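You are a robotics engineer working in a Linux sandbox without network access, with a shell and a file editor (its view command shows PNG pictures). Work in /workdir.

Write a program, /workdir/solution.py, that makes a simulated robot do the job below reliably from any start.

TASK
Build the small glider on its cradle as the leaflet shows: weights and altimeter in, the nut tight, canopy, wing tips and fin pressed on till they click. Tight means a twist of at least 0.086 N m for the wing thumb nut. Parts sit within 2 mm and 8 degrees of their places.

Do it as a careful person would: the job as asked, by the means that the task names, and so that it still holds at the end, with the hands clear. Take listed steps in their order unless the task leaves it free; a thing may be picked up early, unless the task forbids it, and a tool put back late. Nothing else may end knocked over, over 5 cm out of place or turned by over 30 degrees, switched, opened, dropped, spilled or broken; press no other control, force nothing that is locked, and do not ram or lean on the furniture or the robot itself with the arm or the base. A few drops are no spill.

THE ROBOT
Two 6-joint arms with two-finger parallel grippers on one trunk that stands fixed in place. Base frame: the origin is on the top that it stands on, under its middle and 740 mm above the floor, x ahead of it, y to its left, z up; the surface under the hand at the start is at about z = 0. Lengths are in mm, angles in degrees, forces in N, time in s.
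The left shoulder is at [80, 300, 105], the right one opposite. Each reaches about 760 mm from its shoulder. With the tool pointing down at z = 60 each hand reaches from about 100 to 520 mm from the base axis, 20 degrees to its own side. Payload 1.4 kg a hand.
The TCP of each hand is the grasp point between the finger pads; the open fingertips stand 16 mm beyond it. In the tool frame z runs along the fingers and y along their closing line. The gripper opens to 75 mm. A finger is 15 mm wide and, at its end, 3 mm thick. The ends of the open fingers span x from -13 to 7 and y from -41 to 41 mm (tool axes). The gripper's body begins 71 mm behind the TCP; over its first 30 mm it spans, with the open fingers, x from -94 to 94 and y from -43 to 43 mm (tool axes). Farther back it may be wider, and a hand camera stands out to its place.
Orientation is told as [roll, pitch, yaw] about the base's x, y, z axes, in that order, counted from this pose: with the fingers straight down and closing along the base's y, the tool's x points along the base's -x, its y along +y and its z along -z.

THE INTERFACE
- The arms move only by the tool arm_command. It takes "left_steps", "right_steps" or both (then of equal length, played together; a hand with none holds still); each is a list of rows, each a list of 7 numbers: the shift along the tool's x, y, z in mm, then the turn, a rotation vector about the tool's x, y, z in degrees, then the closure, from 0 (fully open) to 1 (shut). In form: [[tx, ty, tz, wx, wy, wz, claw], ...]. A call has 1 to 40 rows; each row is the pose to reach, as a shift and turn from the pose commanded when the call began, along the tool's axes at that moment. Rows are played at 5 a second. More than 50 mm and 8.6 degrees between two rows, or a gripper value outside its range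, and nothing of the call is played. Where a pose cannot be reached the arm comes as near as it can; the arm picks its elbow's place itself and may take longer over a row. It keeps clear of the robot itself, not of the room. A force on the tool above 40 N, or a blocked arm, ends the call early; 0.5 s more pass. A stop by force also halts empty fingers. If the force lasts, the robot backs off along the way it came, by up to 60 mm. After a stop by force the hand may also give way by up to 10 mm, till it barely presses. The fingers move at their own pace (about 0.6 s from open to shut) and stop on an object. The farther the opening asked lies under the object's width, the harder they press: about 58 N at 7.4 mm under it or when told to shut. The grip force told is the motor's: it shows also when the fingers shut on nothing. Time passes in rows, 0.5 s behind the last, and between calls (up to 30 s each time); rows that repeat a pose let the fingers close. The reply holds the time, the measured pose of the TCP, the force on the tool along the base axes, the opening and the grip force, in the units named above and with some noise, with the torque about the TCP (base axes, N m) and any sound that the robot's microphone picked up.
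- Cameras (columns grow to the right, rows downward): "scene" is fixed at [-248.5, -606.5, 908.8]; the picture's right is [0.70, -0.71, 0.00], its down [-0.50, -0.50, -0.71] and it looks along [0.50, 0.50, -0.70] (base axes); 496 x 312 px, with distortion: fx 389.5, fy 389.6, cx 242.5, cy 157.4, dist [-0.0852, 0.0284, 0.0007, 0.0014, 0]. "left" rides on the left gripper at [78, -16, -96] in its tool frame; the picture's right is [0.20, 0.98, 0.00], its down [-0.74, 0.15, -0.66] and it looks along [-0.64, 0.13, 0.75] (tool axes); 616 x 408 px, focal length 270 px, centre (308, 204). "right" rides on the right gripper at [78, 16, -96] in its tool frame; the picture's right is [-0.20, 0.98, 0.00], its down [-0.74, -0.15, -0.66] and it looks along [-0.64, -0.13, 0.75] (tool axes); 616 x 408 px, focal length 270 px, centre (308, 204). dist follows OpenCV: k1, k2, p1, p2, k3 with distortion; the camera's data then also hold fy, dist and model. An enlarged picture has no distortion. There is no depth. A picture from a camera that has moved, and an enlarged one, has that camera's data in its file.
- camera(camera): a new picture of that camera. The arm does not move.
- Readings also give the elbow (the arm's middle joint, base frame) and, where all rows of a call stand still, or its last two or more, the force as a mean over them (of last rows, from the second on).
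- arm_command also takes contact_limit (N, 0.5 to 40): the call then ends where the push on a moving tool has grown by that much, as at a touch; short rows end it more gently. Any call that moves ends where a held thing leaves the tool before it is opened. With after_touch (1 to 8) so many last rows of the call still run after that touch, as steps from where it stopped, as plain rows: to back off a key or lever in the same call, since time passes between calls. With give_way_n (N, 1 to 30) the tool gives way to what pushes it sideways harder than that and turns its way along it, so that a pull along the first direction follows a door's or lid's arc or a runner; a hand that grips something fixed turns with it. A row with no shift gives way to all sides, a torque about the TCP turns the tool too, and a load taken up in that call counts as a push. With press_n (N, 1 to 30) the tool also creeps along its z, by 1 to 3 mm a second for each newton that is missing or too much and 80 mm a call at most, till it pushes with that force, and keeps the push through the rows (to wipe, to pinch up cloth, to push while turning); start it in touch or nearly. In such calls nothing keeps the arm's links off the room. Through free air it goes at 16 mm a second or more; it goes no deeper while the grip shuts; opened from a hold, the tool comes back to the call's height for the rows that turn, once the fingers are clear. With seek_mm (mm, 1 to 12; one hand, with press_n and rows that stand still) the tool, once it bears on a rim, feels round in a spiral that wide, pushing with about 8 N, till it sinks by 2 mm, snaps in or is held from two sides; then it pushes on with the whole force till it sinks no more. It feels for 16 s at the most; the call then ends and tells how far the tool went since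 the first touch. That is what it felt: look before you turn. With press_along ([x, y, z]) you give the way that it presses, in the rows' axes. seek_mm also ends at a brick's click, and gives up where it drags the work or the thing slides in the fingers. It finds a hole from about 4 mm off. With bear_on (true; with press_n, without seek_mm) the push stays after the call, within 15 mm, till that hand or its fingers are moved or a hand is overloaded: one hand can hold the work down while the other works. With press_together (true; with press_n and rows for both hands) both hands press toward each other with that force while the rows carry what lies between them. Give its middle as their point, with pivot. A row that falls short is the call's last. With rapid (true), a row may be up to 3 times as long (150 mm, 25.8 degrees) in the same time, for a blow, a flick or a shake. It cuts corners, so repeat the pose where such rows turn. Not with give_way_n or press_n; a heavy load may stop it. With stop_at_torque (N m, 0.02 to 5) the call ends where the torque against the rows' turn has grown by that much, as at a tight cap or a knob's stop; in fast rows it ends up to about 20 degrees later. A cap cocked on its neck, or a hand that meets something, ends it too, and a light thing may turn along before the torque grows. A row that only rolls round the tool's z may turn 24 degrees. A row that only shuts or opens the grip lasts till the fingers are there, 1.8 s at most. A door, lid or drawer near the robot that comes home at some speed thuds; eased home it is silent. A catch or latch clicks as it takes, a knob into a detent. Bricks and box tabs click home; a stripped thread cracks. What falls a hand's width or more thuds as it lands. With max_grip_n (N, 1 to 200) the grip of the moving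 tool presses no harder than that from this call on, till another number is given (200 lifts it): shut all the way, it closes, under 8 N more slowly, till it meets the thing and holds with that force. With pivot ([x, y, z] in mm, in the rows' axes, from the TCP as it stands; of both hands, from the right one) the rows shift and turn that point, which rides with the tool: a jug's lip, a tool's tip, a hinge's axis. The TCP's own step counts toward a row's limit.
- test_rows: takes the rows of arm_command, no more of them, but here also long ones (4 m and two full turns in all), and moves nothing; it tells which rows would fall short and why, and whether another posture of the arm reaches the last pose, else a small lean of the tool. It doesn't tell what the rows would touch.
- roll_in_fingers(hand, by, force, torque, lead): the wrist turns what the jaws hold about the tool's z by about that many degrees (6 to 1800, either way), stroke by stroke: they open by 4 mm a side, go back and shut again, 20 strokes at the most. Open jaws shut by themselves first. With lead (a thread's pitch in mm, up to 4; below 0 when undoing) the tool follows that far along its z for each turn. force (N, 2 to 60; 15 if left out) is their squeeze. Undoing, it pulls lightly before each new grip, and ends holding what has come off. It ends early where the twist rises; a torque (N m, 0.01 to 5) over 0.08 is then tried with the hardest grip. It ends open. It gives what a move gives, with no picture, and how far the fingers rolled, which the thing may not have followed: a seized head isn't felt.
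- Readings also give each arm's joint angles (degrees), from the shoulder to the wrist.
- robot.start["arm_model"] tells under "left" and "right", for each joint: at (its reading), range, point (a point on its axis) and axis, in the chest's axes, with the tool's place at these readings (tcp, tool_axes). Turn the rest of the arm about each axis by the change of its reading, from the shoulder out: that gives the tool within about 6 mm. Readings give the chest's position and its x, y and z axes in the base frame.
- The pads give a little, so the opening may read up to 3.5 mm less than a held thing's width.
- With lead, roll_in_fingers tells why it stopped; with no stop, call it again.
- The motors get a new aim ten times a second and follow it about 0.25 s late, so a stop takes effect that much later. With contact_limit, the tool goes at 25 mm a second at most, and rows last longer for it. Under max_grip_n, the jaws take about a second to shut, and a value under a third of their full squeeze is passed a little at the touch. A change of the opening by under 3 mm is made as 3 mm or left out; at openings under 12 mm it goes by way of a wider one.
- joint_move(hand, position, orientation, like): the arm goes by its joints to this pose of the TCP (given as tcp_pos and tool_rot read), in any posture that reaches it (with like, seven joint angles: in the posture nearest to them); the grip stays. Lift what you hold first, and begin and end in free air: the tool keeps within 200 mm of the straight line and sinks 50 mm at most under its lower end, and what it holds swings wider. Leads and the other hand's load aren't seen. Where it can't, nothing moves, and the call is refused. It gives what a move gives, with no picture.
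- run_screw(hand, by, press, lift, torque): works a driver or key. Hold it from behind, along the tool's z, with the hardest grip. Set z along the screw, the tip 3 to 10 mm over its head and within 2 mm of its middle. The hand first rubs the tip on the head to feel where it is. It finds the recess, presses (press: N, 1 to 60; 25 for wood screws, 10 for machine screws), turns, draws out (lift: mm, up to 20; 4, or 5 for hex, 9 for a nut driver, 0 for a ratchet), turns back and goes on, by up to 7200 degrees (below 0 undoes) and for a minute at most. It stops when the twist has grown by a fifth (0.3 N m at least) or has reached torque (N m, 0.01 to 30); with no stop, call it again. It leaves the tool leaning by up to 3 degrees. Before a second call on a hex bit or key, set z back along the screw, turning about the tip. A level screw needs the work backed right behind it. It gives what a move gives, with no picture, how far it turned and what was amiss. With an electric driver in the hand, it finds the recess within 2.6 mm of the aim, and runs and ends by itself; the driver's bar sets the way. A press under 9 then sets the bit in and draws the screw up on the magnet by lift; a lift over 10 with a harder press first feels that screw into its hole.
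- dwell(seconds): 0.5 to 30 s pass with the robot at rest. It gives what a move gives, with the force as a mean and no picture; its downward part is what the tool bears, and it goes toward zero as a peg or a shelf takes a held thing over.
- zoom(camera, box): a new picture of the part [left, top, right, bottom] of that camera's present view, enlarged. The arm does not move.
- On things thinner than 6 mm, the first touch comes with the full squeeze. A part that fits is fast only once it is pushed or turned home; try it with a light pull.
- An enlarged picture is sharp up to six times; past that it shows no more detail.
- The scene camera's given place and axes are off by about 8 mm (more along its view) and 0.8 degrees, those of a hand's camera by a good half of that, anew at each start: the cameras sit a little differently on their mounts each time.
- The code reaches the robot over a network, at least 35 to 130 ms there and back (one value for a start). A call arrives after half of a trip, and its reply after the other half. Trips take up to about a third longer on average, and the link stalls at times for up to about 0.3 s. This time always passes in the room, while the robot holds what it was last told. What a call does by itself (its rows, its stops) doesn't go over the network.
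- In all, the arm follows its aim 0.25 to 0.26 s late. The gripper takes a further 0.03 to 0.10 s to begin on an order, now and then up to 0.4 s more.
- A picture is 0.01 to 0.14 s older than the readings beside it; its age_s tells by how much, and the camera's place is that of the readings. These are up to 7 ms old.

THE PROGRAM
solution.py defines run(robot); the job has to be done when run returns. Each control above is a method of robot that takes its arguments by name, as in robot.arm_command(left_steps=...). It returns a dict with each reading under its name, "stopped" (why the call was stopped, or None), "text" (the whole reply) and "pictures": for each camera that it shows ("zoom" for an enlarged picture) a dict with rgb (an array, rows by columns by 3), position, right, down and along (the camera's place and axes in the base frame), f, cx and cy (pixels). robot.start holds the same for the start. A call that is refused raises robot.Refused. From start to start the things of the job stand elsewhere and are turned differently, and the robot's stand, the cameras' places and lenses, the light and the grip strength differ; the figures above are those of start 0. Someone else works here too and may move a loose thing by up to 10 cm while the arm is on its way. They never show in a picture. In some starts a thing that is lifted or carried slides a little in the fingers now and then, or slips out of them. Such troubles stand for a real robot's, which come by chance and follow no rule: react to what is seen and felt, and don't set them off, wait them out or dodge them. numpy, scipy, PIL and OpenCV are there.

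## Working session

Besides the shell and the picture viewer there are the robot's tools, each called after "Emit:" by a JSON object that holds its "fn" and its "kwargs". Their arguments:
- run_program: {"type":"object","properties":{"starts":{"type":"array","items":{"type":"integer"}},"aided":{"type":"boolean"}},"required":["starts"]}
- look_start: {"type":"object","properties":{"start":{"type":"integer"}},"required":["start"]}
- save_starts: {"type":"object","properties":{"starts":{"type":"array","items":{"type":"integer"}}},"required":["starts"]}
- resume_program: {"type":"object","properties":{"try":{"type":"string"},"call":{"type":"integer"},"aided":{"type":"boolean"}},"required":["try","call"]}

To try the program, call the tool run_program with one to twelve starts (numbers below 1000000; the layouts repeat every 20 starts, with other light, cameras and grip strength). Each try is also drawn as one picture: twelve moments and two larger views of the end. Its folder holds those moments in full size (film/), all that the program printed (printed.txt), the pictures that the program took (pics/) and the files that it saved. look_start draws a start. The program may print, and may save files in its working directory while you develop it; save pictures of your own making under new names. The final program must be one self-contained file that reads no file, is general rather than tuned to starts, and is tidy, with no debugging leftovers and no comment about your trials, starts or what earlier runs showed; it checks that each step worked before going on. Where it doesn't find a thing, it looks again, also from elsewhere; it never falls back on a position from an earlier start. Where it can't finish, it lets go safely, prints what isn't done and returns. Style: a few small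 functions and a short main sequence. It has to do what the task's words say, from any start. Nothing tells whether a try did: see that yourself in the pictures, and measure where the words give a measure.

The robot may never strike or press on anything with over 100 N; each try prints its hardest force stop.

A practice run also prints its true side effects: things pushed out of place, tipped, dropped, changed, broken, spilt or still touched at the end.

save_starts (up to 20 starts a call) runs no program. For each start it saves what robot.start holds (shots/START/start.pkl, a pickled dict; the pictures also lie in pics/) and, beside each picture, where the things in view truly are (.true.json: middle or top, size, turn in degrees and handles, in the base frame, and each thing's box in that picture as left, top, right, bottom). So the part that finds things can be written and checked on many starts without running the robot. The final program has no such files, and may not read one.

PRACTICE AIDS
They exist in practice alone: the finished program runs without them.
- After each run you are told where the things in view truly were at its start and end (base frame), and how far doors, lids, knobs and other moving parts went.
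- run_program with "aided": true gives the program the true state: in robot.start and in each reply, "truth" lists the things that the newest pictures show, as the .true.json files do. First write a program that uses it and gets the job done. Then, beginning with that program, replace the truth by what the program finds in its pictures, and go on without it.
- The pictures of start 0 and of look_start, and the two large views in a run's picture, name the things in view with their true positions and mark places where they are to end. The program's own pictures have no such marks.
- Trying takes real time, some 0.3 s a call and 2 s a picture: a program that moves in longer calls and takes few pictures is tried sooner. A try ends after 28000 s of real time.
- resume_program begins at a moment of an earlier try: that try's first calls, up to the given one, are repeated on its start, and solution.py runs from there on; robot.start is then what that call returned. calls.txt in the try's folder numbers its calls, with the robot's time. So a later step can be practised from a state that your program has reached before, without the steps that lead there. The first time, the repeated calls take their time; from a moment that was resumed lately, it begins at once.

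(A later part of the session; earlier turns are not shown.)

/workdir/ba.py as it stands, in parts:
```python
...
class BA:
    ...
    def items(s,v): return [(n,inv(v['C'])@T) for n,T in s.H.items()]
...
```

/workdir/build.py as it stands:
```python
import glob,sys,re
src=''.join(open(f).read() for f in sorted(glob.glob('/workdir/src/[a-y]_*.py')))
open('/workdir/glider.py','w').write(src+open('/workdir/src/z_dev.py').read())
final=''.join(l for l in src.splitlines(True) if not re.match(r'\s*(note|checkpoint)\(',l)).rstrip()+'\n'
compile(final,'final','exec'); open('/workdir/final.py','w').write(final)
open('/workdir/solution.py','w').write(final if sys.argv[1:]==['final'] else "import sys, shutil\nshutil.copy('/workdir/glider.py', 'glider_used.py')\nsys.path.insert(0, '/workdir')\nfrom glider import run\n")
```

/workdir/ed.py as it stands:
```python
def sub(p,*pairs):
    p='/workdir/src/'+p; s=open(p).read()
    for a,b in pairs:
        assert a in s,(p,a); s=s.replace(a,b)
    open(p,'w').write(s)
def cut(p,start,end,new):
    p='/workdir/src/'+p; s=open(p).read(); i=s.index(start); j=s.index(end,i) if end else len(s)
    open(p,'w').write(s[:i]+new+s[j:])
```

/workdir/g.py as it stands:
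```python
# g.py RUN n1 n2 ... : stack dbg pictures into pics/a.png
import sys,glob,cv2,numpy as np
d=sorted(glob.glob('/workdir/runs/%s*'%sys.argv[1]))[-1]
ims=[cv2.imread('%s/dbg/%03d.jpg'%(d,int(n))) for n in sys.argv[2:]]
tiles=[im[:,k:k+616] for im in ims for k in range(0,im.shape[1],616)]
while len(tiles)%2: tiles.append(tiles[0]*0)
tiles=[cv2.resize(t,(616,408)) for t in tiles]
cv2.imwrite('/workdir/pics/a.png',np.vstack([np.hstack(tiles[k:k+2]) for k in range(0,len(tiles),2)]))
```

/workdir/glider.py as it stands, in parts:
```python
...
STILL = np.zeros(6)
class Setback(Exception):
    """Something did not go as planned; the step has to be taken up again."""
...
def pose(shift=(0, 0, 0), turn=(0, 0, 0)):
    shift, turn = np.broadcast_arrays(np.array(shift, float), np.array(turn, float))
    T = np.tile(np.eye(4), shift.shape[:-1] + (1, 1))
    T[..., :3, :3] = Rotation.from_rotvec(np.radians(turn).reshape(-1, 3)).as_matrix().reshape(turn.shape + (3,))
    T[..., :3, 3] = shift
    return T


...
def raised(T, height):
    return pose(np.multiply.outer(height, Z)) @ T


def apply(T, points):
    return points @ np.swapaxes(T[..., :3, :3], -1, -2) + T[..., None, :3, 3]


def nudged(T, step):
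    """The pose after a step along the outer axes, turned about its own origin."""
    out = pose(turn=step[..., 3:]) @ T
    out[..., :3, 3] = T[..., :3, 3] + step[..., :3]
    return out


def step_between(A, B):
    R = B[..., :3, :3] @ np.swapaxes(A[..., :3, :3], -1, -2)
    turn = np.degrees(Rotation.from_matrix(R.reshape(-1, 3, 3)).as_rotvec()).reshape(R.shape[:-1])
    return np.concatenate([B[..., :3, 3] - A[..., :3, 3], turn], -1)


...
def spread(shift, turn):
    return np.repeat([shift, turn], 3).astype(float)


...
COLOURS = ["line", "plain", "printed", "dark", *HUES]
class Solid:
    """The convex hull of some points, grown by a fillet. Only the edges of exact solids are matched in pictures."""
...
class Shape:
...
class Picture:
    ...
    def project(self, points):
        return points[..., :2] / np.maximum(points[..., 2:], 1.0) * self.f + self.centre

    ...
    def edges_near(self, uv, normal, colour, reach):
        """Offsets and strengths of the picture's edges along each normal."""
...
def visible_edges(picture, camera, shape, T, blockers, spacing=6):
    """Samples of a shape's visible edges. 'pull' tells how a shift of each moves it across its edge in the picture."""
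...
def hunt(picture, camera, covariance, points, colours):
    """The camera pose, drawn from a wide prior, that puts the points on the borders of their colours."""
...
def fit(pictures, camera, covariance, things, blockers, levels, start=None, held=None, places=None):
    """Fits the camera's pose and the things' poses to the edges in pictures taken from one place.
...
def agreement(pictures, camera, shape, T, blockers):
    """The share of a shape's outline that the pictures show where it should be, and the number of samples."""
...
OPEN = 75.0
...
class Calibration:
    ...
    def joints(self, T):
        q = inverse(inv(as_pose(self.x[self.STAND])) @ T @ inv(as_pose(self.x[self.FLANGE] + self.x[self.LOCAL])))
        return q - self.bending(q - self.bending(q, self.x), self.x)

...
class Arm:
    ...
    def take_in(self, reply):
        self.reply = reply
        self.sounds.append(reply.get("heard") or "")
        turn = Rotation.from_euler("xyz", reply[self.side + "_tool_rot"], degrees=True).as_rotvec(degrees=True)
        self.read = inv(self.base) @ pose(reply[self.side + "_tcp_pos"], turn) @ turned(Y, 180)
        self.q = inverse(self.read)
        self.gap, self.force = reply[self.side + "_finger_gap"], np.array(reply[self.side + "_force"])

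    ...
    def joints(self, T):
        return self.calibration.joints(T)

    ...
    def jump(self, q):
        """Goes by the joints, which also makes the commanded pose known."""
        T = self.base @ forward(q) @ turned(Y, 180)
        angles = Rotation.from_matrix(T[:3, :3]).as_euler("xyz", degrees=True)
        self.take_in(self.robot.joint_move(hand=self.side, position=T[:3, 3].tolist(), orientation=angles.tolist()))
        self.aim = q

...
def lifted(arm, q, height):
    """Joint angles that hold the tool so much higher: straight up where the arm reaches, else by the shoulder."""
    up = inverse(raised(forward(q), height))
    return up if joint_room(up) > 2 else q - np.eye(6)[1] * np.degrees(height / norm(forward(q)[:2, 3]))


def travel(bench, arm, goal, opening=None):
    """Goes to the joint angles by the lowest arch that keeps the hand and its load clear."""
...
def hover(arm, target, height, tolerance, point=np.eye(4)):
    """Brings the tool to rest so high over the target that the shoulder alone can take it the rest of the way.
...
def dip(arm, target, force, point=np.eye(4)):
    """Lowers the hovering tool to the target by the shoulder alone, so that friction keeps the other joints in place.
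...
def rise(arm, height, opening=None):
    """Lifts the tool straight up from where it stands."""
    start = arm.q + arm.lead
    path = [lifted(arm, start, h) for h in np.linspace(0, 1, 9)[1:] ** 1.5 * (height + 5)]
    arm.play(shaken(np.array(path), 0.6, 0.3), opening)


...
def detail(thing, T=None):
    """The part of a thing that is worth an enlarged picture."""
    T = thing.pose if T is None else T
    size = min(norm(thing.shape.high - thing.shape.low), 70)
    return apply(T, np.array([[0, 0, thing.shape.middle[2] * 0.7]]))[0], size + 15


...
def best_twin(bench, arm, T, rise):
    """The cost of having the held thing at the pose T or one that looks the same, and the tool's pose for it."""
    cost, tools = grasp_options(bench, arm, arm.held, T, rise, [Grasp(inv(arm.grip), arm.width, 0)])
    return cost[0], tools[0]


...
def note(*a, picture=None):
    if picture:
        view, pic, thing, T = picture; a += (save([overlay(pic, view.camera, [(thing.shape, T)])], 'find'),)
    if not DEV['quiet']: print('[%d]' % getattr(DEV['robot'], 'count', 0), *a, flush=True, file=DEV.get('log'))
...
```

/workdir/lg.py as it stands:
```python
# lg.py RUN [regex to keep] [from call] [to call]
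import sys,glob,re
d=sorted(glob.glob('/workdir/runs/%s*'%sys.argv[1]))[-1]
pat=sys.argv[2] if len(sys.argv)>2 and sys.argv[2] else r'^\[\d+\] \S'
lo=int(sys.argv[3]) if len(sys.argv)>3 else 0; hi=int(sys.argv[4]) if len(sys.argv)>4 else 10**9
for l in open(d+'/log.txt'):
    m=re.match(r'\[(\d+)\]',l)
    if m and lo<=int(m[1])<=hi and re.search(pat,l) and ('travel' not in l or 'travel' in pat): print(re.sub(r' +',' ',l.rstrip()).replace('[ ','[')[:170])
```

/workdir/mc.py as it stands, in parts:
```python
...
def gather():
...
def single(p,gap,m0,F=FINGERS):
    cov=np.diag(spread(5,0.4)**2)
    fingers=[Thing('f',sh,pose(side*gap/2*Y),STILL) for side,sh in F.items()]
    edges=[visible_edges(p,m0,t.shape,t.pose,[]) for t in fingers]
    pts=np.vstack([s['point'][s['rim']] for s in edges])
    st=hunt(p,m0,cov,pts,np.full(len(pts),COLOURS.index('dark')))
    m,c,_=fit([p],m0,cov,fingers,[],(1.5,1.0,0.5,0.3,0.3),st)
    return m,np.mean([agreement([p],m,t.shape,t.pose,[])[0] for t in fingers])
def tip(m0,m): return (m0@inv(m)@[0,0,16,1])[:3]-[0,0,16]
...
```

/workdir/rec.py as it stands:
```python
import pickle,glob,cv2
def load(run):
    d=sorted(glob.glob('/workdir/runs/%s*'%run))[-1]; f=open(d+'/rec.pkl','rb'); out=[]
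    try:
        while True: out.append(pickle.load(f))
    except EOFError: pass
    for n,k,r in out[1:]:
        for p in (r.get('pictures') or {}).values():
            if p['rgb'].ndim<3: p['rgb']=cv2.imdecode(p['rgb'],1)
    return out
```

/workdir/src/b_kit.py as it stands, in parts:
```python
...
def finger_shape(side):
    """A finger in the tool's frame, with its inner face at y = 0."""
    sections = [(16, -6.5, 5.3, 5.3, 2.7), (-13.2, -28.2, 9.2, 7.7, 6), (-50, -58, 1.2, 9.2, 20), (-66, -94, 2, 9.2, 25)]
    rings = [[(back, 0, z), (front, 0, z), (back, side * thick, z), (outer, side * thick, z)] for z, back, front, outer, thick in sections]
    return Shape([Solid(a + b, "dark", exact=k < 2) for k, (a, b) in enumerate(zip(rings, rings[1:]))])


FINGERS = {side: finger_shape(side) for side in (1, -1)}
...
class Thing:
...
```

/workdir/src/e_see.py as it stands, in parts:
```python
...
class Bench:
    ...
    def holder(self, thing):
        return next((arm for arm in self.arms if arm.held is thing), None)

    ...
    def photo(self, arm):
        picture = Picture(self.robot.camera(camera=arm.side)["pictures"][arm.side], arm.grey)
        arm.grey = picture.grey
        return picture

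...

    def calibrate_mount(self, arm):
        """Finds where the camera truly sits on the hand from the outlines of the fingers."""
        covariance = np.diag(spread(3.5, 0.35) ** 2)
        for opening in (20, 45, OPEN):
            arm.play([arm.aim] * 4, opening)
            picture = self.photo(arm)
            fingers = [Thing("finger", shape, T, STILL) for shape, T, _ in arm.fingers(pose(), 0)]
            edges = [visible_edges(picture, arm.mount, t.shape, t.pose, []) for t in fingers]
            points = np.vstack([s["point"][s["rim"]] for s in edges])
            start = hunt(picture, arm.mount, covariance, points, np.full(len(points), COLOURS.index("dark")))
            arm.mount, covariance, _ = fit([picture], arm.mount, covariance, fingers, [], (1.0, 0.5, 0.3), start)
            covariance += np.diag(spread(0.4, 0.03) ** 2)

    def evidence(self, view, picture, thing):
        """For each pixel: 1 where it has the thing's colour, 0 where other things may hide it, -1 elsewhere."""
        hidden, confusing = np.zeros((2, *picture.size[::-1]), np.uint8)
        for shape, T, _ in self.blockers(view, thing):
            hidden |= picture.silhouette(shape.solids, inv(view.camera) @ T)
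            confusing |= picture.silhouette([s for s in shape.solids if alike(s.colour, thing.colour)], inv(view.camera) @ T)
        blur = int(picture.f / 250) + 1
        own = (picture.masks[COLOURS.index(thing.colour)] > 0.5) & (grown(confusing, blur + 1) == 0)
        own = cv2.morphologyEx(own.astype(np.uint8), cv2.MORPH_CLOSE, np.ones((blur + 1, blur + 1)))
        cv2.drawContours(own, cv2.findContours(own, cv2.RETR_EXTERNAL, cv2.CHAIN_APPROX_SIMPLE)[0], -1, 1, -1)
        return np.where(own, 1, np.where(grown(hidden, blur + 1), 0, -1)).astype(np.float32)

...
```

View /workdir/pics/a.png

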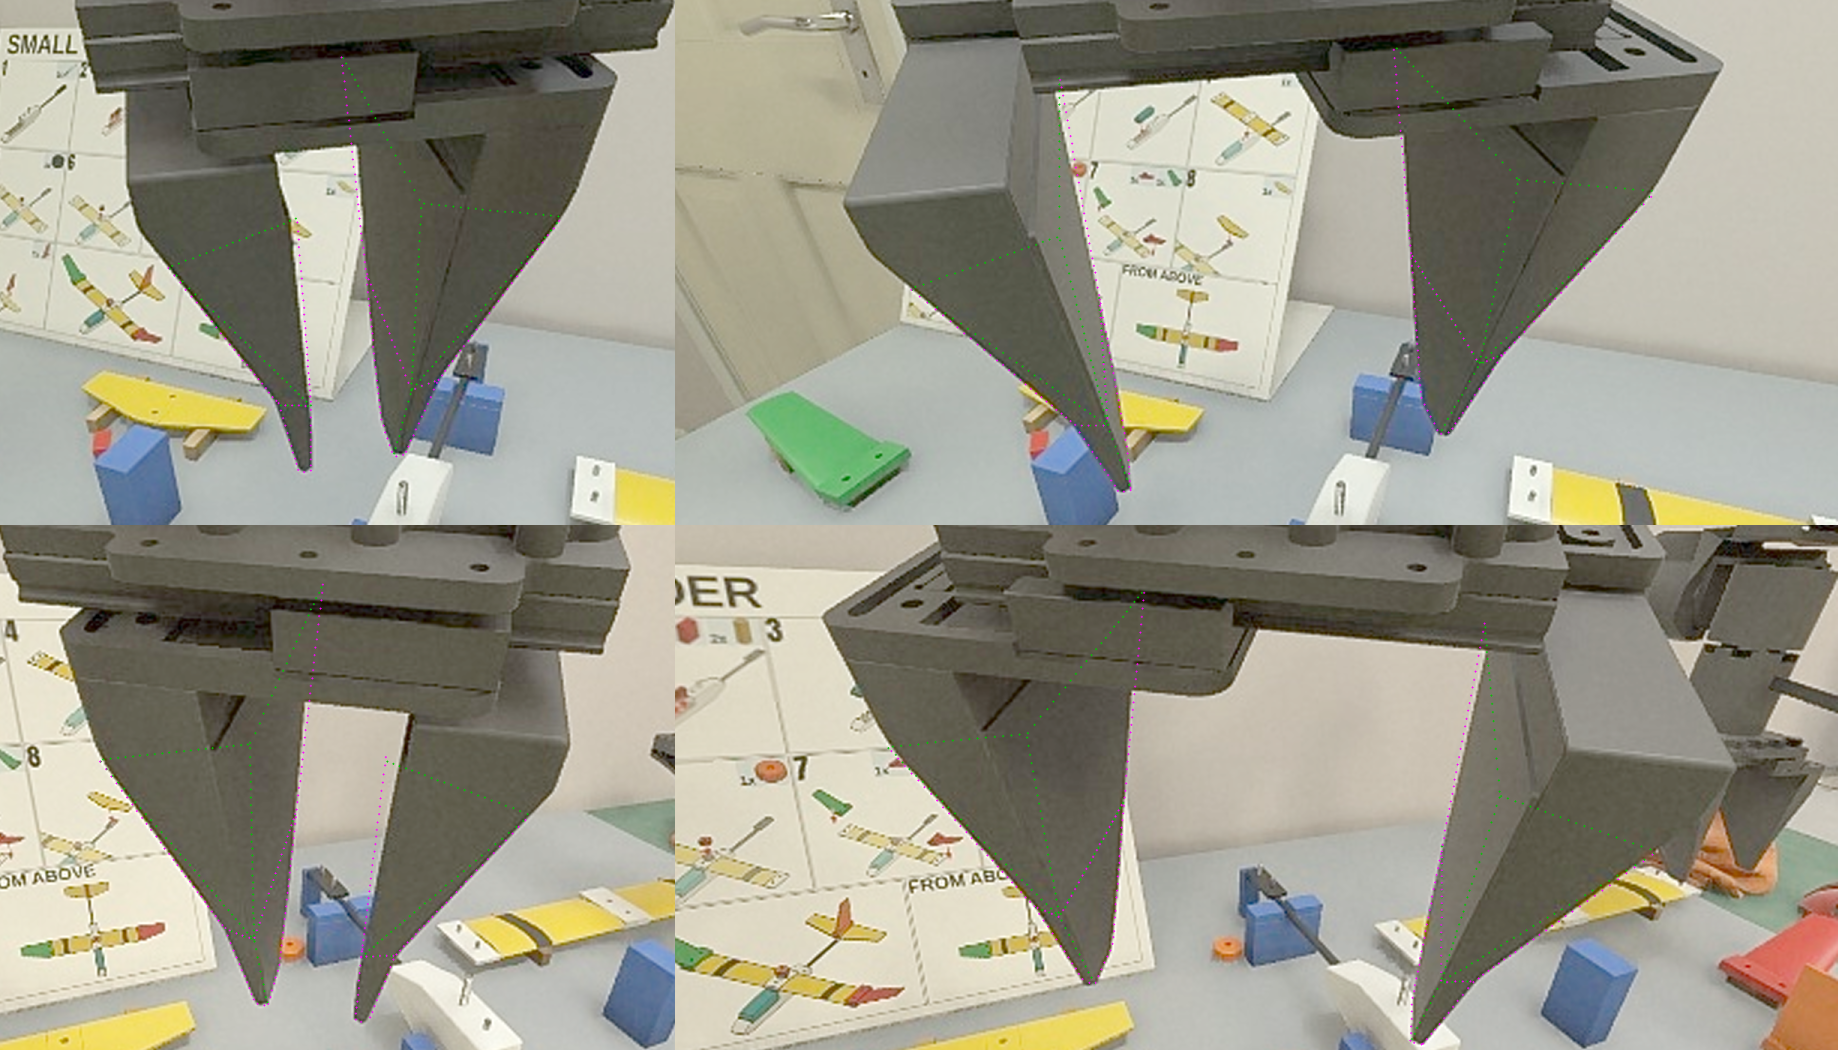

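```bash
cd /workdir; cat > ff.py <<'E'
from mc import *
from scipy.optimize import least_squares
from scipy.sparse import lil_matrix
sets=gather()
names='b0 f0 o0 t0 z1 b1 f1 o1 t1 z2 b2 f2 o2 t2 i2'.split()
P0=np.array([-6.5,5.3,5.3,2.7,-13.2,-28.2,9.2,7.7,6,-50,-58,1.2,9.2,20,0.])
SD=np.array([.7,.7,.7,1,3,3,3,3,2,3,6,8,4,4,2.])
def rings(P,side):
    b0,f0,o0,t0,z1,b1,f1,o1,t1,z2,b2,f2,o2,t2,i2=P
    return [[(b,0,z),(f,side*i,z),(b,side*t,z),(o,side*t,z)] for z,b,f,o,t,i in ((16,b0,f0,o0,t0,0),(z1,b1,f1,o1,t1,0),(z2,b2,f2,o2,t2,i2))]
def shapes(P):
    F={}
    for side in (1,-1):
        r=rings(P,side); sh=Shape([Solid(r[0]+r[1],'dark'),Solid(r[1]+r[2],'dark')]); sh.crease[:]=False; F[side]=sh
    return F
def sdist(p,m,gap,P,side,pts):
    r=np.array(rings(P,side),float)+[0,side*gap/2,0]; uv=p.project(apply(inv(m),r.reshape(-1,3)))
    d=[]
    for k in (0,4):
        eq=ConvexHull(uv[k:k+8]).equations; d.append((pts@eq[:,:2].T+eq[:,2]).max(1))
    return np.min(d,0)
P=P0.copy(); M=[single(*pics[-1],m0)[0] for _,m0,pics in sets]
for it,reach in enumerate((5,3,2)):
    F=shapes(P); obs=[]
    for k,(name,m0,pics) in enumerate(sets):
        for p,gap in pics:
            for side in (1,-1):
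                s=visible_edges(p,M[k],F[side],pose(side*gap/2*Y),[],6)
                off,st=p.edges_near(s['uv'],s['normal'],s['colour'],reach); j=st.argmax(1); i=np.arange(len(j))
                ok=(st[i,j]>0.6)&(s['point'][:,2]>-36)&(abs(sdist(p,M[k],gap,P,side,s['uv']))<0.3)
                obs.append((k,p,gap,side,(s['uv']+off[i,j,None]*s['normal'])[ok],3**.5 if len(pics)>1 else 1))
    x0=np.r_[P,np.concatenate([step_between(m0,m) for (_,m0,_),m in zip(sets,M)])]; n=len(P)
    def res(x):
        ms=[nudged(s[1],x[n+6*k:n+6*k+6]) for k,s in enumerate(sets)]
        return np.concatenate([w*sdist(p,ms[k],gap,x[:n],side,pts)/0.5 for k,p,gap,side,pts,w in obs]+[(x[:n]-P0)/SD,x[n:]/np.tile(spread(4,.4),len(sets))])
    N=sum(len(o[4]) for o in obs); S=lil_matrix((N+len(x0),len(x0))); r=0
    for k,p,gap,side,pts,w in obs: S[r:r+len(pts),:n]=1; S[r:r+len(pts),n+6*k:n+6*k+6]=1; r+=len(pts)
    for i in range(len(x0)): S[N+i,i]=1
    R=least_squares(res,x0,jac_sparsity=S,loss='soft_l1',max_nfev=25,x_scale='jac'); x=R.x; P=x[:n]
    M=[nudged(s[1],x[n+6*k:n+6*k+6]) for k,s in enumerate(sets)]
    print(N,'med res',np.median(abs(R.fun[:N]))*.5,dict(zip(names,P.round(1).tolist())),x[n:].reshape(-1,6).mean(0),flush=True)
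F=shapes(P)
for k,(name,m0,pics) in enumerate(sets[:4]):
    print(name,'joint',tip(m0,M[k]).round(1),[(tip(m0,(r:=single(p,g,m0,F))[0]).round(1).tolist(),round(r[1],2)) for p,g in pics])
pickle.dump(P,open('fingerP.pkl','wb'))
E
time python ff.py
```

```text
4149 med res 0.2634296985943365 {'b0': -6.1, 'f0': 5.1, 'o0': 5.8, 't0': 2.4, 'z1': -12.6, 'b1': -27.4, 'f1': -1.6, 'o1': 7.2, 't1': 6.5, 'z2': -49.9, 'b2': -51.2, 'f2': 2.2, 'o2': 8.8, 't2': 20.4, 'i2': 1.6} [-0.37  0.08  0.07  0.    0.13  0.06]
4122 med res 0.23764126540096697 {'b0': -6.2, 'f0': 5.2, 'o0': 5.8, 't0': 2.5, 'z1': -12.5, 'b1': -27.4, 'f1': -14.3, 'o1': 7.1, 't1': 6.5, 'z2': -49.3, 'b2': -50.9, 'f2': 11.8, 'o2': 8.7, 't2': 20.2, 'i2': 2.1} [-0.35  0.06  0.12 -0.01  0.11  0.06]
4105 med res 0.22925389924409956 {'b0': -6.2, 'f0': 5.1, 'o0': 5.8, 't0': 2.5, 'z1': -12.5, 'b1': -27.3, 'f1': -27.3, 'o1': 7.1, 't1': 6.6, 'z2': -49.3, 'b2': -51.0, 'f2': 11.6, 'o2': 8.7, 't2': 20.2, 'i2': 2.0} [-0.35  0.06  0.14 -0.01  0.11  0.06]
034_start30left joint [ 0.8 -3.9 -5.6] [([-3.0, -4.0, 5.4], np.float32(0.47)), ([1.6, -4.0, -6.7], np.float32(0.62)), ([0.8, -3.9, -5.4], np.float32(0.65))]
034_start30right joint [-3.9 -7.7  9.2] [([-2.6, -7.2, 7.4], np.float32(0.58)), ([-2.7, -7.1, 6.2], np.float32(0.7)), ([-4.0, -7.6, 9.2], np.float32(0.62))]
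034_start25left joint [0.4 0.8 8.9] [([1.6, 0.5, 7.5], np.float32(0.63)), ([1.0, 0.7, 8.3], np.float32(0.69)), ([0.1, 0.8, 8.7], np.float32(0.69))]
034_start25right joint [ 4.3 -0.2 -8.9] [([3.1, -0.6, -3.3], np.float32(0.59)), ([4.9, -0.0, -10.3], np.float32(0.69)), ([4.4, -0.2, -8.9], np.float32(0.7))]
real	0m44.167s
user	0m37.445s
sys	0m1.636s
```

```bash
cd /workdir; python lg.py 034_start25 'insert|grip \[.*(True|False)|seat|SETB|plan|find|REPLY' | cut -c1-150; python lg.py 034_start25 '.' 470 530 | grep -v hover | cut -c1-140
```

```text
[23] find front weight [[0.96, 0.96, 1.0], [0.45, 0.45, 1.0], [0.59, 0.59, 1.0]] [-173.1 123.9 9. 0. 0. -0.5] #4
[24] find altimeter [[0.97, 0.97, 0.81], [0.79, 0.79, 0.85], [0.97, 0.97, 0.81], [0.61, 0.61, 0.73]] [-16.5 63.8 8.8 0. 0. 70.1] #5
[25] find canopy [[0.94, 0.94, 1.0], [0.91, 0.91, 1.0], [0.54, 0.54, 1.0], [0.49, 0.49, 1.0]] [-137.8 189.2 8.8 -0. -0. -172.1] #6
[28] find front weight [[1.44, 0.98, 1.0], [0.84, 0.67, 1.0], [0.73, 0.55, 1.0]] [-173.1 123.8 9. -0. 0. -1.8] #8
[31] find altimeter [[1.45, 0.99, 1.0], [0.99, 0.75, 1.0], [1.03, 0.63, 1.0], [1.45, 0.99, 1.0]] [-16.7 64. 8.8 0. 0. 70.4] #10
[36] find canopy [[1.37, 0.92, 1.0], [1.01, 0.64, 1.0], [1.05, 0.61, 1.0], [1.37, 0.92, 1.0]] [-140. 189.5 8.7 -0. -0.1 -172.3] #12
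[41] find rear weight [[0.18, 0.18, 1.0], [0.21, 0.21, 1.0], [0.17, 0.17, 1.0]] [-120. 553.4 -0. 0. -0. 1. ] #14
[42] find rear weight [[-0.05, -0.05, 1.0], [-0.05, -0.05, 1.0], [-0.11, -0.11, 1.0]] [-81.2 553.7 5.9 -70.5 68.5 70.6] #15
[43] find nut [[0.97, 0.97, 0.33]] [130.8 42.6 9. 0. -0. -0.3] #16
[46] find nut [[1.43, 0.98, 1.0]] [130.4 43.2 9. -0. -0. 7.4] #18
[49] find rear weight [[-0.05, -0.05, 0.0], [-0.05, -0.05, 0.0], [-0.05, -0.05, 0.0]] [148.4 -281.6 9. 0. 0. 0. ] #20
[50] find rear weight [[0.01, 0.01, 0.0], [0.0, 0.0, 0.0], [-0.09, -0.09, 0.0]] [146.5 -295. 9. 0. 0. 0. ] #21
[51] find rear weight [[-0.38, -0.38, 0.74], [-0.24, -0.24, 0.85], [-0.37, -0.37, 0.97]] [-210.5 -82.5 5.9 -66.7 70.9 66.7] #22
[57] find rear weight [[-0.43, -0.43, 0.77], [-0.46, -0.46, 0.87], [-0.44, -0.44, 0.9]] [94.3 -475.8 -0. -0. -0. 0.2] #25
[63] find rear weight [[-0.21, -0.21, 0.94], [-0.34, -0.34, 1.0], [-0.07, -0.07, 1.0]] [-206.1 49.9 14.9 -68.7 69.7 68.7] #28
[64] find rear weight [[0.02, 0.02, 0.0], [0.0, 0.0, 0.0], [-0.07, -0.07, 0.0]] [14.8 -260. 9. 0. 0. 0. ] #29
[65] find rear weight [[0.08, 0.08, 0.0], [0.03, 0.03, 0.0], [-0.02, -0.02, 0.0]] [-46.8 -190.5 14.9 -46.7 80.9 46.7] #30
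[70] find rear weight [[0.97, 0.97, 1.0], [0.8, 0.8, 1.0], [0.79, 0.79, 1.0]] [-235.5 247.6 0. -0. 0. -0.3] #32
[75] find rear weight [[1.38, 0.97, 1.0], [0.71, 0.71, 1.0], [0.65, 0.65, 1.0]] [-235.6 246.7 0. 0. 0. 2.3] #34
[75] plan front weight 0.1 0.0 0.0 0.1 0.1 0
[89] grip [-0.08 0.4 -0.12 0.05 0.02 0.03] True
[90] seat [(np.float64(0.0), 0)]
[106] insert [-0.1 -0.59 5.53 -0. 0.17 0.23]
[111] seated [-0.05 -0.44 1.78 0.39 -0.32 0.13] None
[111] plan rear weight 1.0 0.2 0.2 0.6 0.1 0
[122] grip [-0.95 0.41 -1.8 0.11 -1.09 0.15] True
[123] seat [(np.float64(0.6), 0)]
[146] insert [-0.47 -0.5 6.64 -0.37 0.35 0.06]
[151] seated [-0.1 -0.02 2.09 0.51 -0.28 -0.31] None
[151] plan altimeter 0.3 0.0 0.2 0.1 0.1 0
[164] grip [0.2 0.32 -1.08 0.31 -0.05 0.31] True
[165] seat [(np.float64(0.0), 0)]
[180] insert [-0.24 0.09 4.71 -0.07 0.19 0.29]
[185] seated [-0.04 0.21 0.03 -0.31 0.1 0.16] None
[185] plan canopy 4.2 0.0 0.0 0.0 0.0 3
[196] grip [-0.7 0.94 -0.3 -0.08 0.13 0.31] True
[210] plan canopy 0.2 0.0 0.2 0.0 0.0 0
[223] grip [0.27 0.46 -1.67 0.32 0.17 0.71] True
[224] seat [(np.float64(0.0), 0)]
[246] insert [-2.22 -0.48 4.32 -0.46 0.3 -0.49]
[251] REPLY arm_command {'heard': 'snap'} ['heard: snap']
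[256] seated [0.74 0.81 -1.41 0.49 0.23 -0.71] False
[256] plan wing 2.6 1.2 0.6 0.8 0.5 0
[271] grip [-0.59 -0.24 -0.09 -0.08 -0.06 0.07] True
[272] seat [(np.float64(0.1), 0)]
[292] insert [0.26 0.06 0.08 0.44 0.47 0.22]
[297] seated [0.31 0.28 -0.45 0.5 0.46 0.12] None
[297] plan washer 0.9 0.1 0.4 0.5 0.5 0
[314] grip [-1.16 0.38 -0.97 0.11 -0.1 0.04] True
[315] seat [(np.float64(0.3), 0)]
[333] insert [-0.42 0.48 3.32 0.26 -0.32 0.12]
[338] seated [0.07 0.21 -0.42 -0.16 -0.19 0.15] None
[338] SETBACK nut there is no way to grasp it
[344] SETBACK nut there is no way to grasp it
[350] plan nut 15.5 12.5 2.6 0.5 0.1 0
[366] SETBACK nut the fingers met something
[372] plan nut 15.0 12.0 2.6 0.5 0.1 0
[388] SETBACK nut the fingers met something
[394] plan nut 14.8 11.8 2.6 0.5 0.1 0
[414] grip [-2.49 0.03 0.2 0.23 0.03 0. ] True
[415] seat [(np.float64(0.5), 0)]
[440] insert [1.92 -3.91 8.97 -1.32 -0.23 -0.09]
[466] insert [2.32 -4.4 9.03 -0.82 -0.41 -0.13]
[492] insert [3.04 -3.47 9.1 -0.93 -0.75 -0.25]
[517] insert [3.66 -4.24 9.06 -1.18 -0.57 -0.36]
[549] insert [2.28 -7.53 5.23 -0.82 -0.35 -0.33]
[560] find nut [[0.72, 0.72, 0.8]] [94.7 136.5 9. 0. -0. 4.7] #128
[563] find nut [[0.94, 0.65, 0.84]] [90.8 136.9 9. -0. 0. 2.7] #130
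[566] find nut [[1.09, 0.8, 0.84]] [95. 135.8 9. -0. -0.1 -0.3] #132
[566] plan nut 1.1 0.7 0.4 0.1 0.1 0
[569] SETBACK nut it is not where it was
[575] plan nut 1.2 0.7 0.4 0.1 0.1 0
[578] SETBACK nut it is not where it was
[473] look #111 l trust 0.96 [0. 0.1 -0.2 0. 0. 0. ] nut:1.00/147 grip [0. 0. 0. 0. 0.2 -0. ]
[478] look #112 l trust 0.95 [-0.5 -0.4 0. -0. -0. -0.1] nut:1.00/147 grip [0. -0. 0. -0. 0.1 0. ]
[481] look #113 l trust 0.96 [0.2 -0.1 0.2 -0. -0. 0. ] nut:0.99/149 grip [0. 0. -0. -0. -0.1 0. ]
[481] dip above 6.9 [-0.4 -0.1 -6.9 0.3 0.5 0.1] [-0.9 0.7 0.1] [-0.12 -0.4 -0.15 -0.08 -0.07 -0.2 ]
[482] dip above 3.3 [-0.5 0.4 -3.3 0.1 0.1 0.2] [-0.9 0.5 0.6] [-0.09 0.88 -0.06 -0.07 -0.14 -0.29]
[483] dip above 3.2 [-1.2 1.5 -3.2 0.1 -0.1 0.2] [-1.2 0.4 2.5] [-0.07 0.9 0.52 -0.35 -0.25 -0.21]
[484] dip above 3.0 [-1.4 1.3 -3. 0.1 -0.1 0.2] [-0.1 1.2 3. ] [-0.11 1.33 0.51 -0.34 -0.26 -0.25]
[485] dip above 2.9 [-1.7 1.7 -2.9 0.1 -0.2 0.3] [-2.2 1. 3.2] [-0.11 1.56 0.75 -0.49 -0.33 -0.3 ]
[486] sink above 4.2 push 0.0 [-1.9 2.3 -4.2 0.1 -0.3 0.2] [-2.6 1.6 4.2] [-0.07 1.82 0.9 -0.5 -0.34 -0.19]
[487] sink above 5.3 push 0.0 [-2.9 5.1 -5.3 1.2 0.3 0.3] [3.5 -1. 2.9] [-0.12 -0.06 1.12 -0. -0.93 0.01]
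[488] sink above 4.2 push 2.5 [-2.9 4.8 -4.2 1. 0.6 0.1] [1.7 -1.1 4.8] [-0. 0.85 0.74 2.11 -1.4 0.16]
[489] sink above 3.7 push 5.0 [-3.4 4.1 -3.7 0.7 0.7 0.1] [-1.3 1.2 6.2] [0.01 1.57 1.6 2.87 -1.95 0.04]
[490] sink above 3.2 push 7.5 [-3.1 3.7 -3.2 0.8 0.6 0.2] [0.9 -0.8 8.7] [-0.09 2.37 2.11 3.94 -2.98 -0.07]
[492] look #114 l trust 0.96 [0. -0.8 1.9 -0.5 -0.1 -0.1] nut:0.99/144 grip [0. -0. 0. 0. 0.3 -0. ]
[492] insert [3.04 -3.47 9.1 -0.93 -0.75 -0.25]
[495] look #115 l trust 0.96 [0.2 1. -1.5 0.5 0.1 0.1] nut:1.00/145 grip [-0. 0. -0. -0. -0.5 0. ]
[498] look #116 l trust 0.95 [-0. -0.1 -0.5 0.1 0. 0. ] nut:1.00/150 grip [0. 0. -0. 0. 0.2 -0. ]
[503] look #117 l trust 0.95 [-0.6 -0.2 -0. -0. 0. -0. ] nut:1.00/149 grip [0. 0. 0. 0. 0.2 -0. ]
[506] look #118 l trust 0.96 [0.4 0.2 -0.1 -0. -0.1 0. ] nut:1.00/144 grip [0. -0. -0. -0. 0.1 0. ]
[506] dip above 7.2 [-0.6 -0.4 -7.2 0.4 0.6 0.2] [-0.7 -0.7 0.4] [-0.13 -0.38 -0.07 -0.04 -0.06 -0.21]
[507] dip above 3.2 [-1.2 -0.8 -3.2 0.2 0.2 0.1] [-1.8 1.6 0.2] [-0.24 0.97 -0.17 0.11 -0.13 -0.18]
[508] dip above 3.0 [-2.1 0.3 -3. -0. -0. 0.2] [-1.5 1.1 0.8] [-0.18 0.8 0.71 -0.49 -0.11 -0.24]
[509] dip above 2.9 [-1.9 1.1 -2.9 0. 0. 0.3] [-0.4 0.5 1.8] [-0.1 1.21 0.65 -0.33 -0.17 -0.28]
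[510] dip above 2.7 [-2.4 1.2 -2.7 0. -0. 0.3] [-0.7 0.9 3.9] [-0.14 1.45 0.82 -0.4 -0.21 -0.26]
[511] sink above 4.0 push 0.0 [-2.4 1.7 -4. 0.3 -0.3 0.4] [-2.3 1.5 3.6] [-0.27 1.65 0.92 -0.42 -0.67 -0.26]
[512] sink above 4.4 push 0.0 [-3.1 4.4 -4.4 1.1 0. 0.3] [0.7 -0.3 1.2] [-0.28 -0.26 1.23 -0.13 -1.09 -0.14]
[513] sink above 4.0 push 2.5 [-3.9 3.4 -4. 0.8 0.5 0. ] [-0.8 0.1 3.6] [-0.24 0.72 1.15 1.67 -1.41 0. ]
[514] sink above 3.5 push 5.0 [-3.5 3.3 -3.5 0.6 0.6 0.2] [0.2 0.3 5.3] [-0.13 1.51 1.74 2.66 -2.08 -0.19]
[515] sink above 2.8 push 7.5 [-3.1 3.1 -2.8 0.6 0.5 0.4] [1. -0.3 8.8] [-0.2 2.12 2.49 3.43 -3.15 -0.47]
[517] look #119 l trust 0.96 [0.4 -0.8 2.2 -0.5 -0.1 0. ] nut:0.97/145 grip [0. 0. -0. 0. 0. -0.]
[517] insert [3.66 -4.24 9.06 -1.18 -0.57 -0.36]
[520] look #120 l trust 0.96 [0.1 1. -1.9 0.6 0.1 0. ] nut:0.99/144 grip [0. -0. -0. 0. -0.3 -0. ]
[528] look #121 l trust 0.96 [-0.8 -0.6 -0.1 0.1 0. -0.2] nut:1.00/143 grip [0. 0. 0. -0. 0.1 0. ]
```

View /workdir/runs/034_start25/film.png

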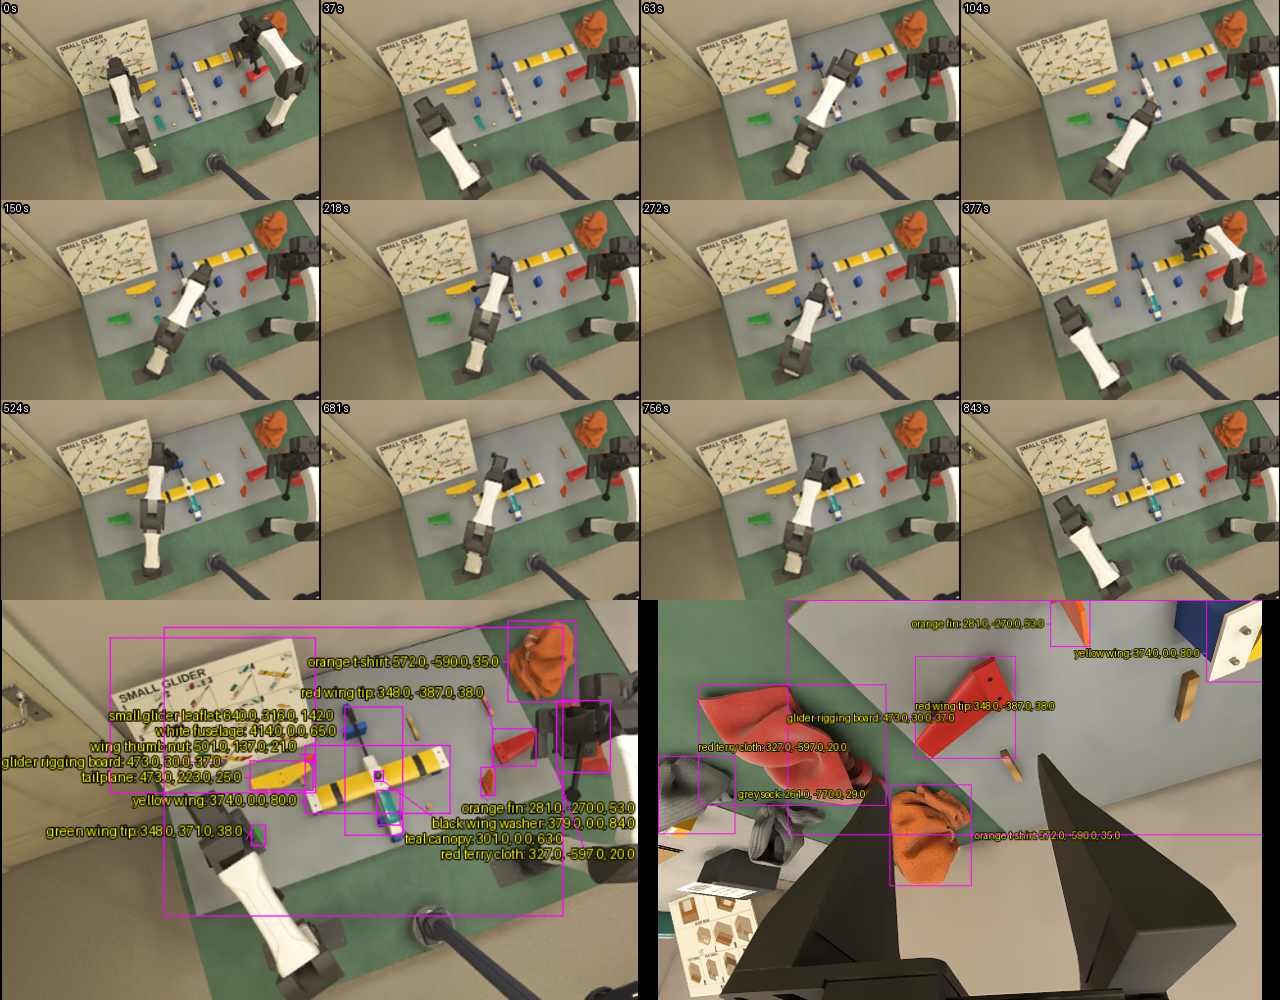

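```bash
cd /workdir; python lg.py 034_start25 'look|dip' 394 441 | cut -c1-140; python g.py 034_start25 99 100 105 106
```

```text
[394] look #97 l trust 0.96 [0.5 -0.2 0.9 0.1 0.1 0.1]
[397] look #98 l trust 0.94 [-1.6 -1.5 -0.7 -0.1 0.1 -0.4]
[401] look #99 l trust 0.91 [1.4 2.3 -0.1 -0.1 -0.1 0.3]
[407] dip above 14.8 [-0.7 -1.8 -14.8 0.4 1.2 -0.1] [0.7 1.6 1.6] [-0.65 0.26 -0.2 -1.21 0.74 -0.15]
[408] dip above 13.7 [-0.7 -1.4 -13.7 0.3 1.1 -0.2] [-2.5 4.2 4.4] [-0.6 1.93 -0.1 -1.22 0.79 -0.08]
[409] dip above 4.2 [-2. -2.5 -4.2 0. 0.3 -0.3] [-2.2 1.6 1.4] [-0.76 2.14 0.19 -1.03 0.78 -0.09]
[410] dip above 1.4 [-1.9 -2.9 -1.4 -0.1 0.1 -0.3] [-0.5 4.1 3.2] [-0.79 2.28 0.2 -0.99 0.76 -0.15]
[411] dip above -1.8 [-1.8 -3.5 1.8 -0.2 -0.2 -0.4] [-4.2 5.6 5. ] [-0.83 2.14 0.21 -0.99 0.81 -0.1 ]
[414] look #100 l trust 0.93 [0.3 0.8 0.4 0. -0.1 0.2]
[418] look #101 l trust 0.95 [-1.1 -0.6 -0.3 0.1 -0. -0.2] nut:0.97/111 grip [0. -0. 0. -0.2 -0.2 -0. ]
[425] look #102 l trust 0.96 [-1. -1.3 -0.1 -0.1 0.1 -0.2] nut:1.00/142 grip [0.1 0.1 0.1 0.1 0.3 -0.1]
[429] look #103 l trust 0.95 [-0.3 -0.1 0.1 -0.1 -0. -0. ] nut:0.99/149 grip [0. 0. -0. 0. 0.3 -0. ]
[429] dip above 6.7 [0.4 -0.1 -6.7 -0.1 0.2 0. ] [0. 1.2 -0.3] [-0.12 -0.74 -0.04 -0.2 -0.05 -0.04]
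[430] dip above 3.0 [0.6 0.4 -3. -0.3 -0.1 0.1] [-0.8 0. 2.3] [-0.06 0.95 -0.14 -0.02 -0.08 0.02]
[431] dip above 3.0 [1. 1.4 -3. -0.3 -0.1 0.2] [-1. 0.7 2.4] [0.08 1.29 -0.05 -0.02 -0.06 0.07]
[432] dip above 2.8 [-0. 2.2 -2.8 -0.2 -0.3 0.3] [-1.3 1.4 3.4] [0.01 1.28 0.46 -0.25 -0.3 -0.07]
[433] dip above 2.7 [-0.3 2.6 -2.7 -0.1 -0.4 0.4] [-1.8 1.7 3. ] [-0.02 1.52 0.6 -0.28 -0.45 -0.11]
[440] look #104 l trust 0.96 [0.6 -0. 2.2 -0.5 -0. 0. ] nut:1.00/144 grip [0. -0. 0. -0.1 0.2 0. ]
```

View /workdir/pics/a.png

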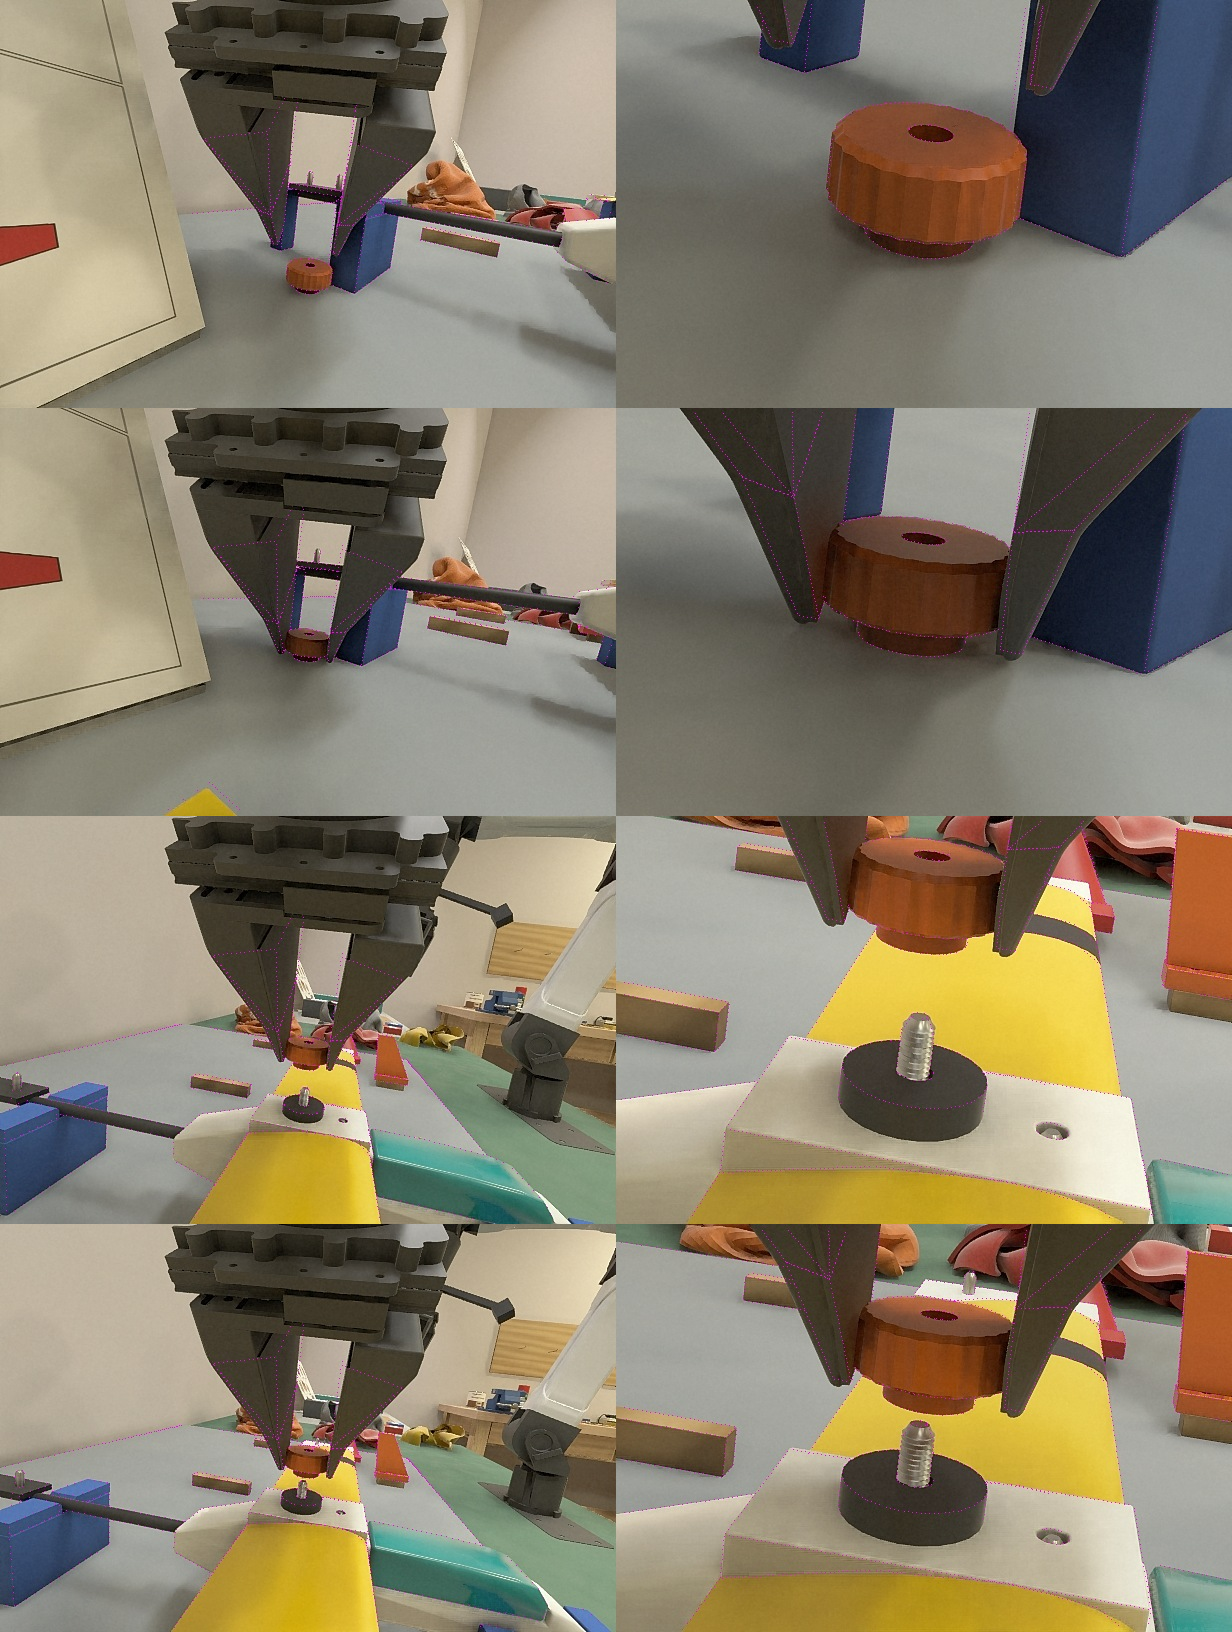

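```bash
cd /workdir; cat > e.py <<'E'
from ed import *
cut('b_kit.py',"    sections = [(16, -6.5","\n\nFINGERS",'''    sections = [(16, -6.2, 5.2, 5.8, 2.5), (-12.5, -27.3, 7, 7.1, 6.6), (-49.3, -51, 8.7, 8.7, 20.2), (-66, -94, 2, 9.2, 25)]
    rings = [[(back, 0, z), (front, 0, z), (back, side * thick, z), (outer, side * thick, z)] for z, back, front, outer, thick in sections]
    shape = Shape([Solid(a + b, "dark", exact=k < 2) for k, (a, b) in enumerate(zip(rings, rings[1:]))])
    shape.crease[:] = False
    return shape
''')
cut('e_see.py',"    def calibrate_mount","    def evidence",'''    def calibrate_mount(self, arm):
        """Finds where the camera truly sits on the hand from the outlines of the open fingers."""
        pictures = [self.photo(arm), Picture(self.robot.start["pictures"][arm.side])]
        covariance = np.diag(spread(5, 0.4) ** 2)
        fingers = [Thing("finger", shape, pose(side * OPEN / 2 * Y), STILL) for side, shape in FINGERS.items()]
        points = np.vstack([visible_edges(pictures[0], arm.mount, t.shape, t.pose, [])["point"] for t in fingers])
        starts = [hunt(picture, arm.mount, covariance, points, np.full(len(points), COLOURS.index("dark"))) for picture in pictures]
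        mounts = [fit(pictures, arm.mount, covariance, fingers, [], (1.5, 1, 0.5, 0.3, 0.3), start)[0] for start in starts]
        arm.mount = max(mounts, key=lambda mount: sum(agreement(pictures, mount, t.shape, t.pose, [])[0] for t in fingers))

''')
E
python e.py; cat > exp.py <<'E'
def seek(arm, force=8, radius=5):
    down = arm.tool[:3,:3].T @ -Z
    r = arm.robot.arm_command(**{arm.side+'_steps': [[0,0,0,0,0,0,1-arm.opening/OPEN]]*3}, press_n=force, seek_mm=radius, press_along=down.tolist())
    arm.take_in(r); note('SEEK', [l for l in r['text'].split('\n') if not l.startswith(('left','right','chest'))], arm.force, (arm.aim-arm.q).round(1))
def experiment(bench):
    thing=bench.nut; arm=bench.holder(thing)
    tool=best_twin(bench,arm,raised(thing.goal,6),14)[1]; twin = inv(raised(thing.goal, 6)) @ tool @ arm.grip
    def target(shift, height): return pose(shift + height * Z) @ thing.goal @ twin @ inv(arm.grip)
    def look():
        bench.look(arm, (raised(thing.goal, thing.entry)[:3, 3], detail(thing)[1] + 10)); return arm.grip @ inv(twin)
    travel(bench, arm, lifted(arm, arm.joints(target(0, thing.entry)), 28))
    for k in range(3):
        for tol in (1,.7,.7):
            point=look()
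            if hover(arm,target(0,thing.entry),7,tol,point): break
        dip(arm,target(0,thing.entry+2),6,point)
        note('before', step_between(thing.goal, arm.tool @ point).round(2))
        seek(arm); point=look()
        note('after', step_between(thing.goal, arm.tool @ point).round(2))
        arm.jump(arm.q); note('jumped', step_between(thing.goal, arm.tool @ point).round(2), arm.force)
        rise(arm,18)
    raise Setback('end')
E
grep CHECK runs/034_start25/log.txt | tail -2;  echo "034_start25 p6_5 globals().update(leave=lambda b:0, get_ready=experiment)" > resume.txt; python build.py
```

```text
[549] CHECKPOINT in6
[566] CHECKPOINT p6_5
```

```bash
cd /workdir; grep CHECK runs/034_start25/log.txt | tail -4; echo "034_start25 p6_4 globals().update(leave=lambda b:0, get_ready=experiment)" > resume.txt
```

```text
[338] CHECKPOINT p5_2
[415] CHECKPOINT p6_4
[549] CHECKPOINT in6
[566] CHECKPOINT p6_5
```

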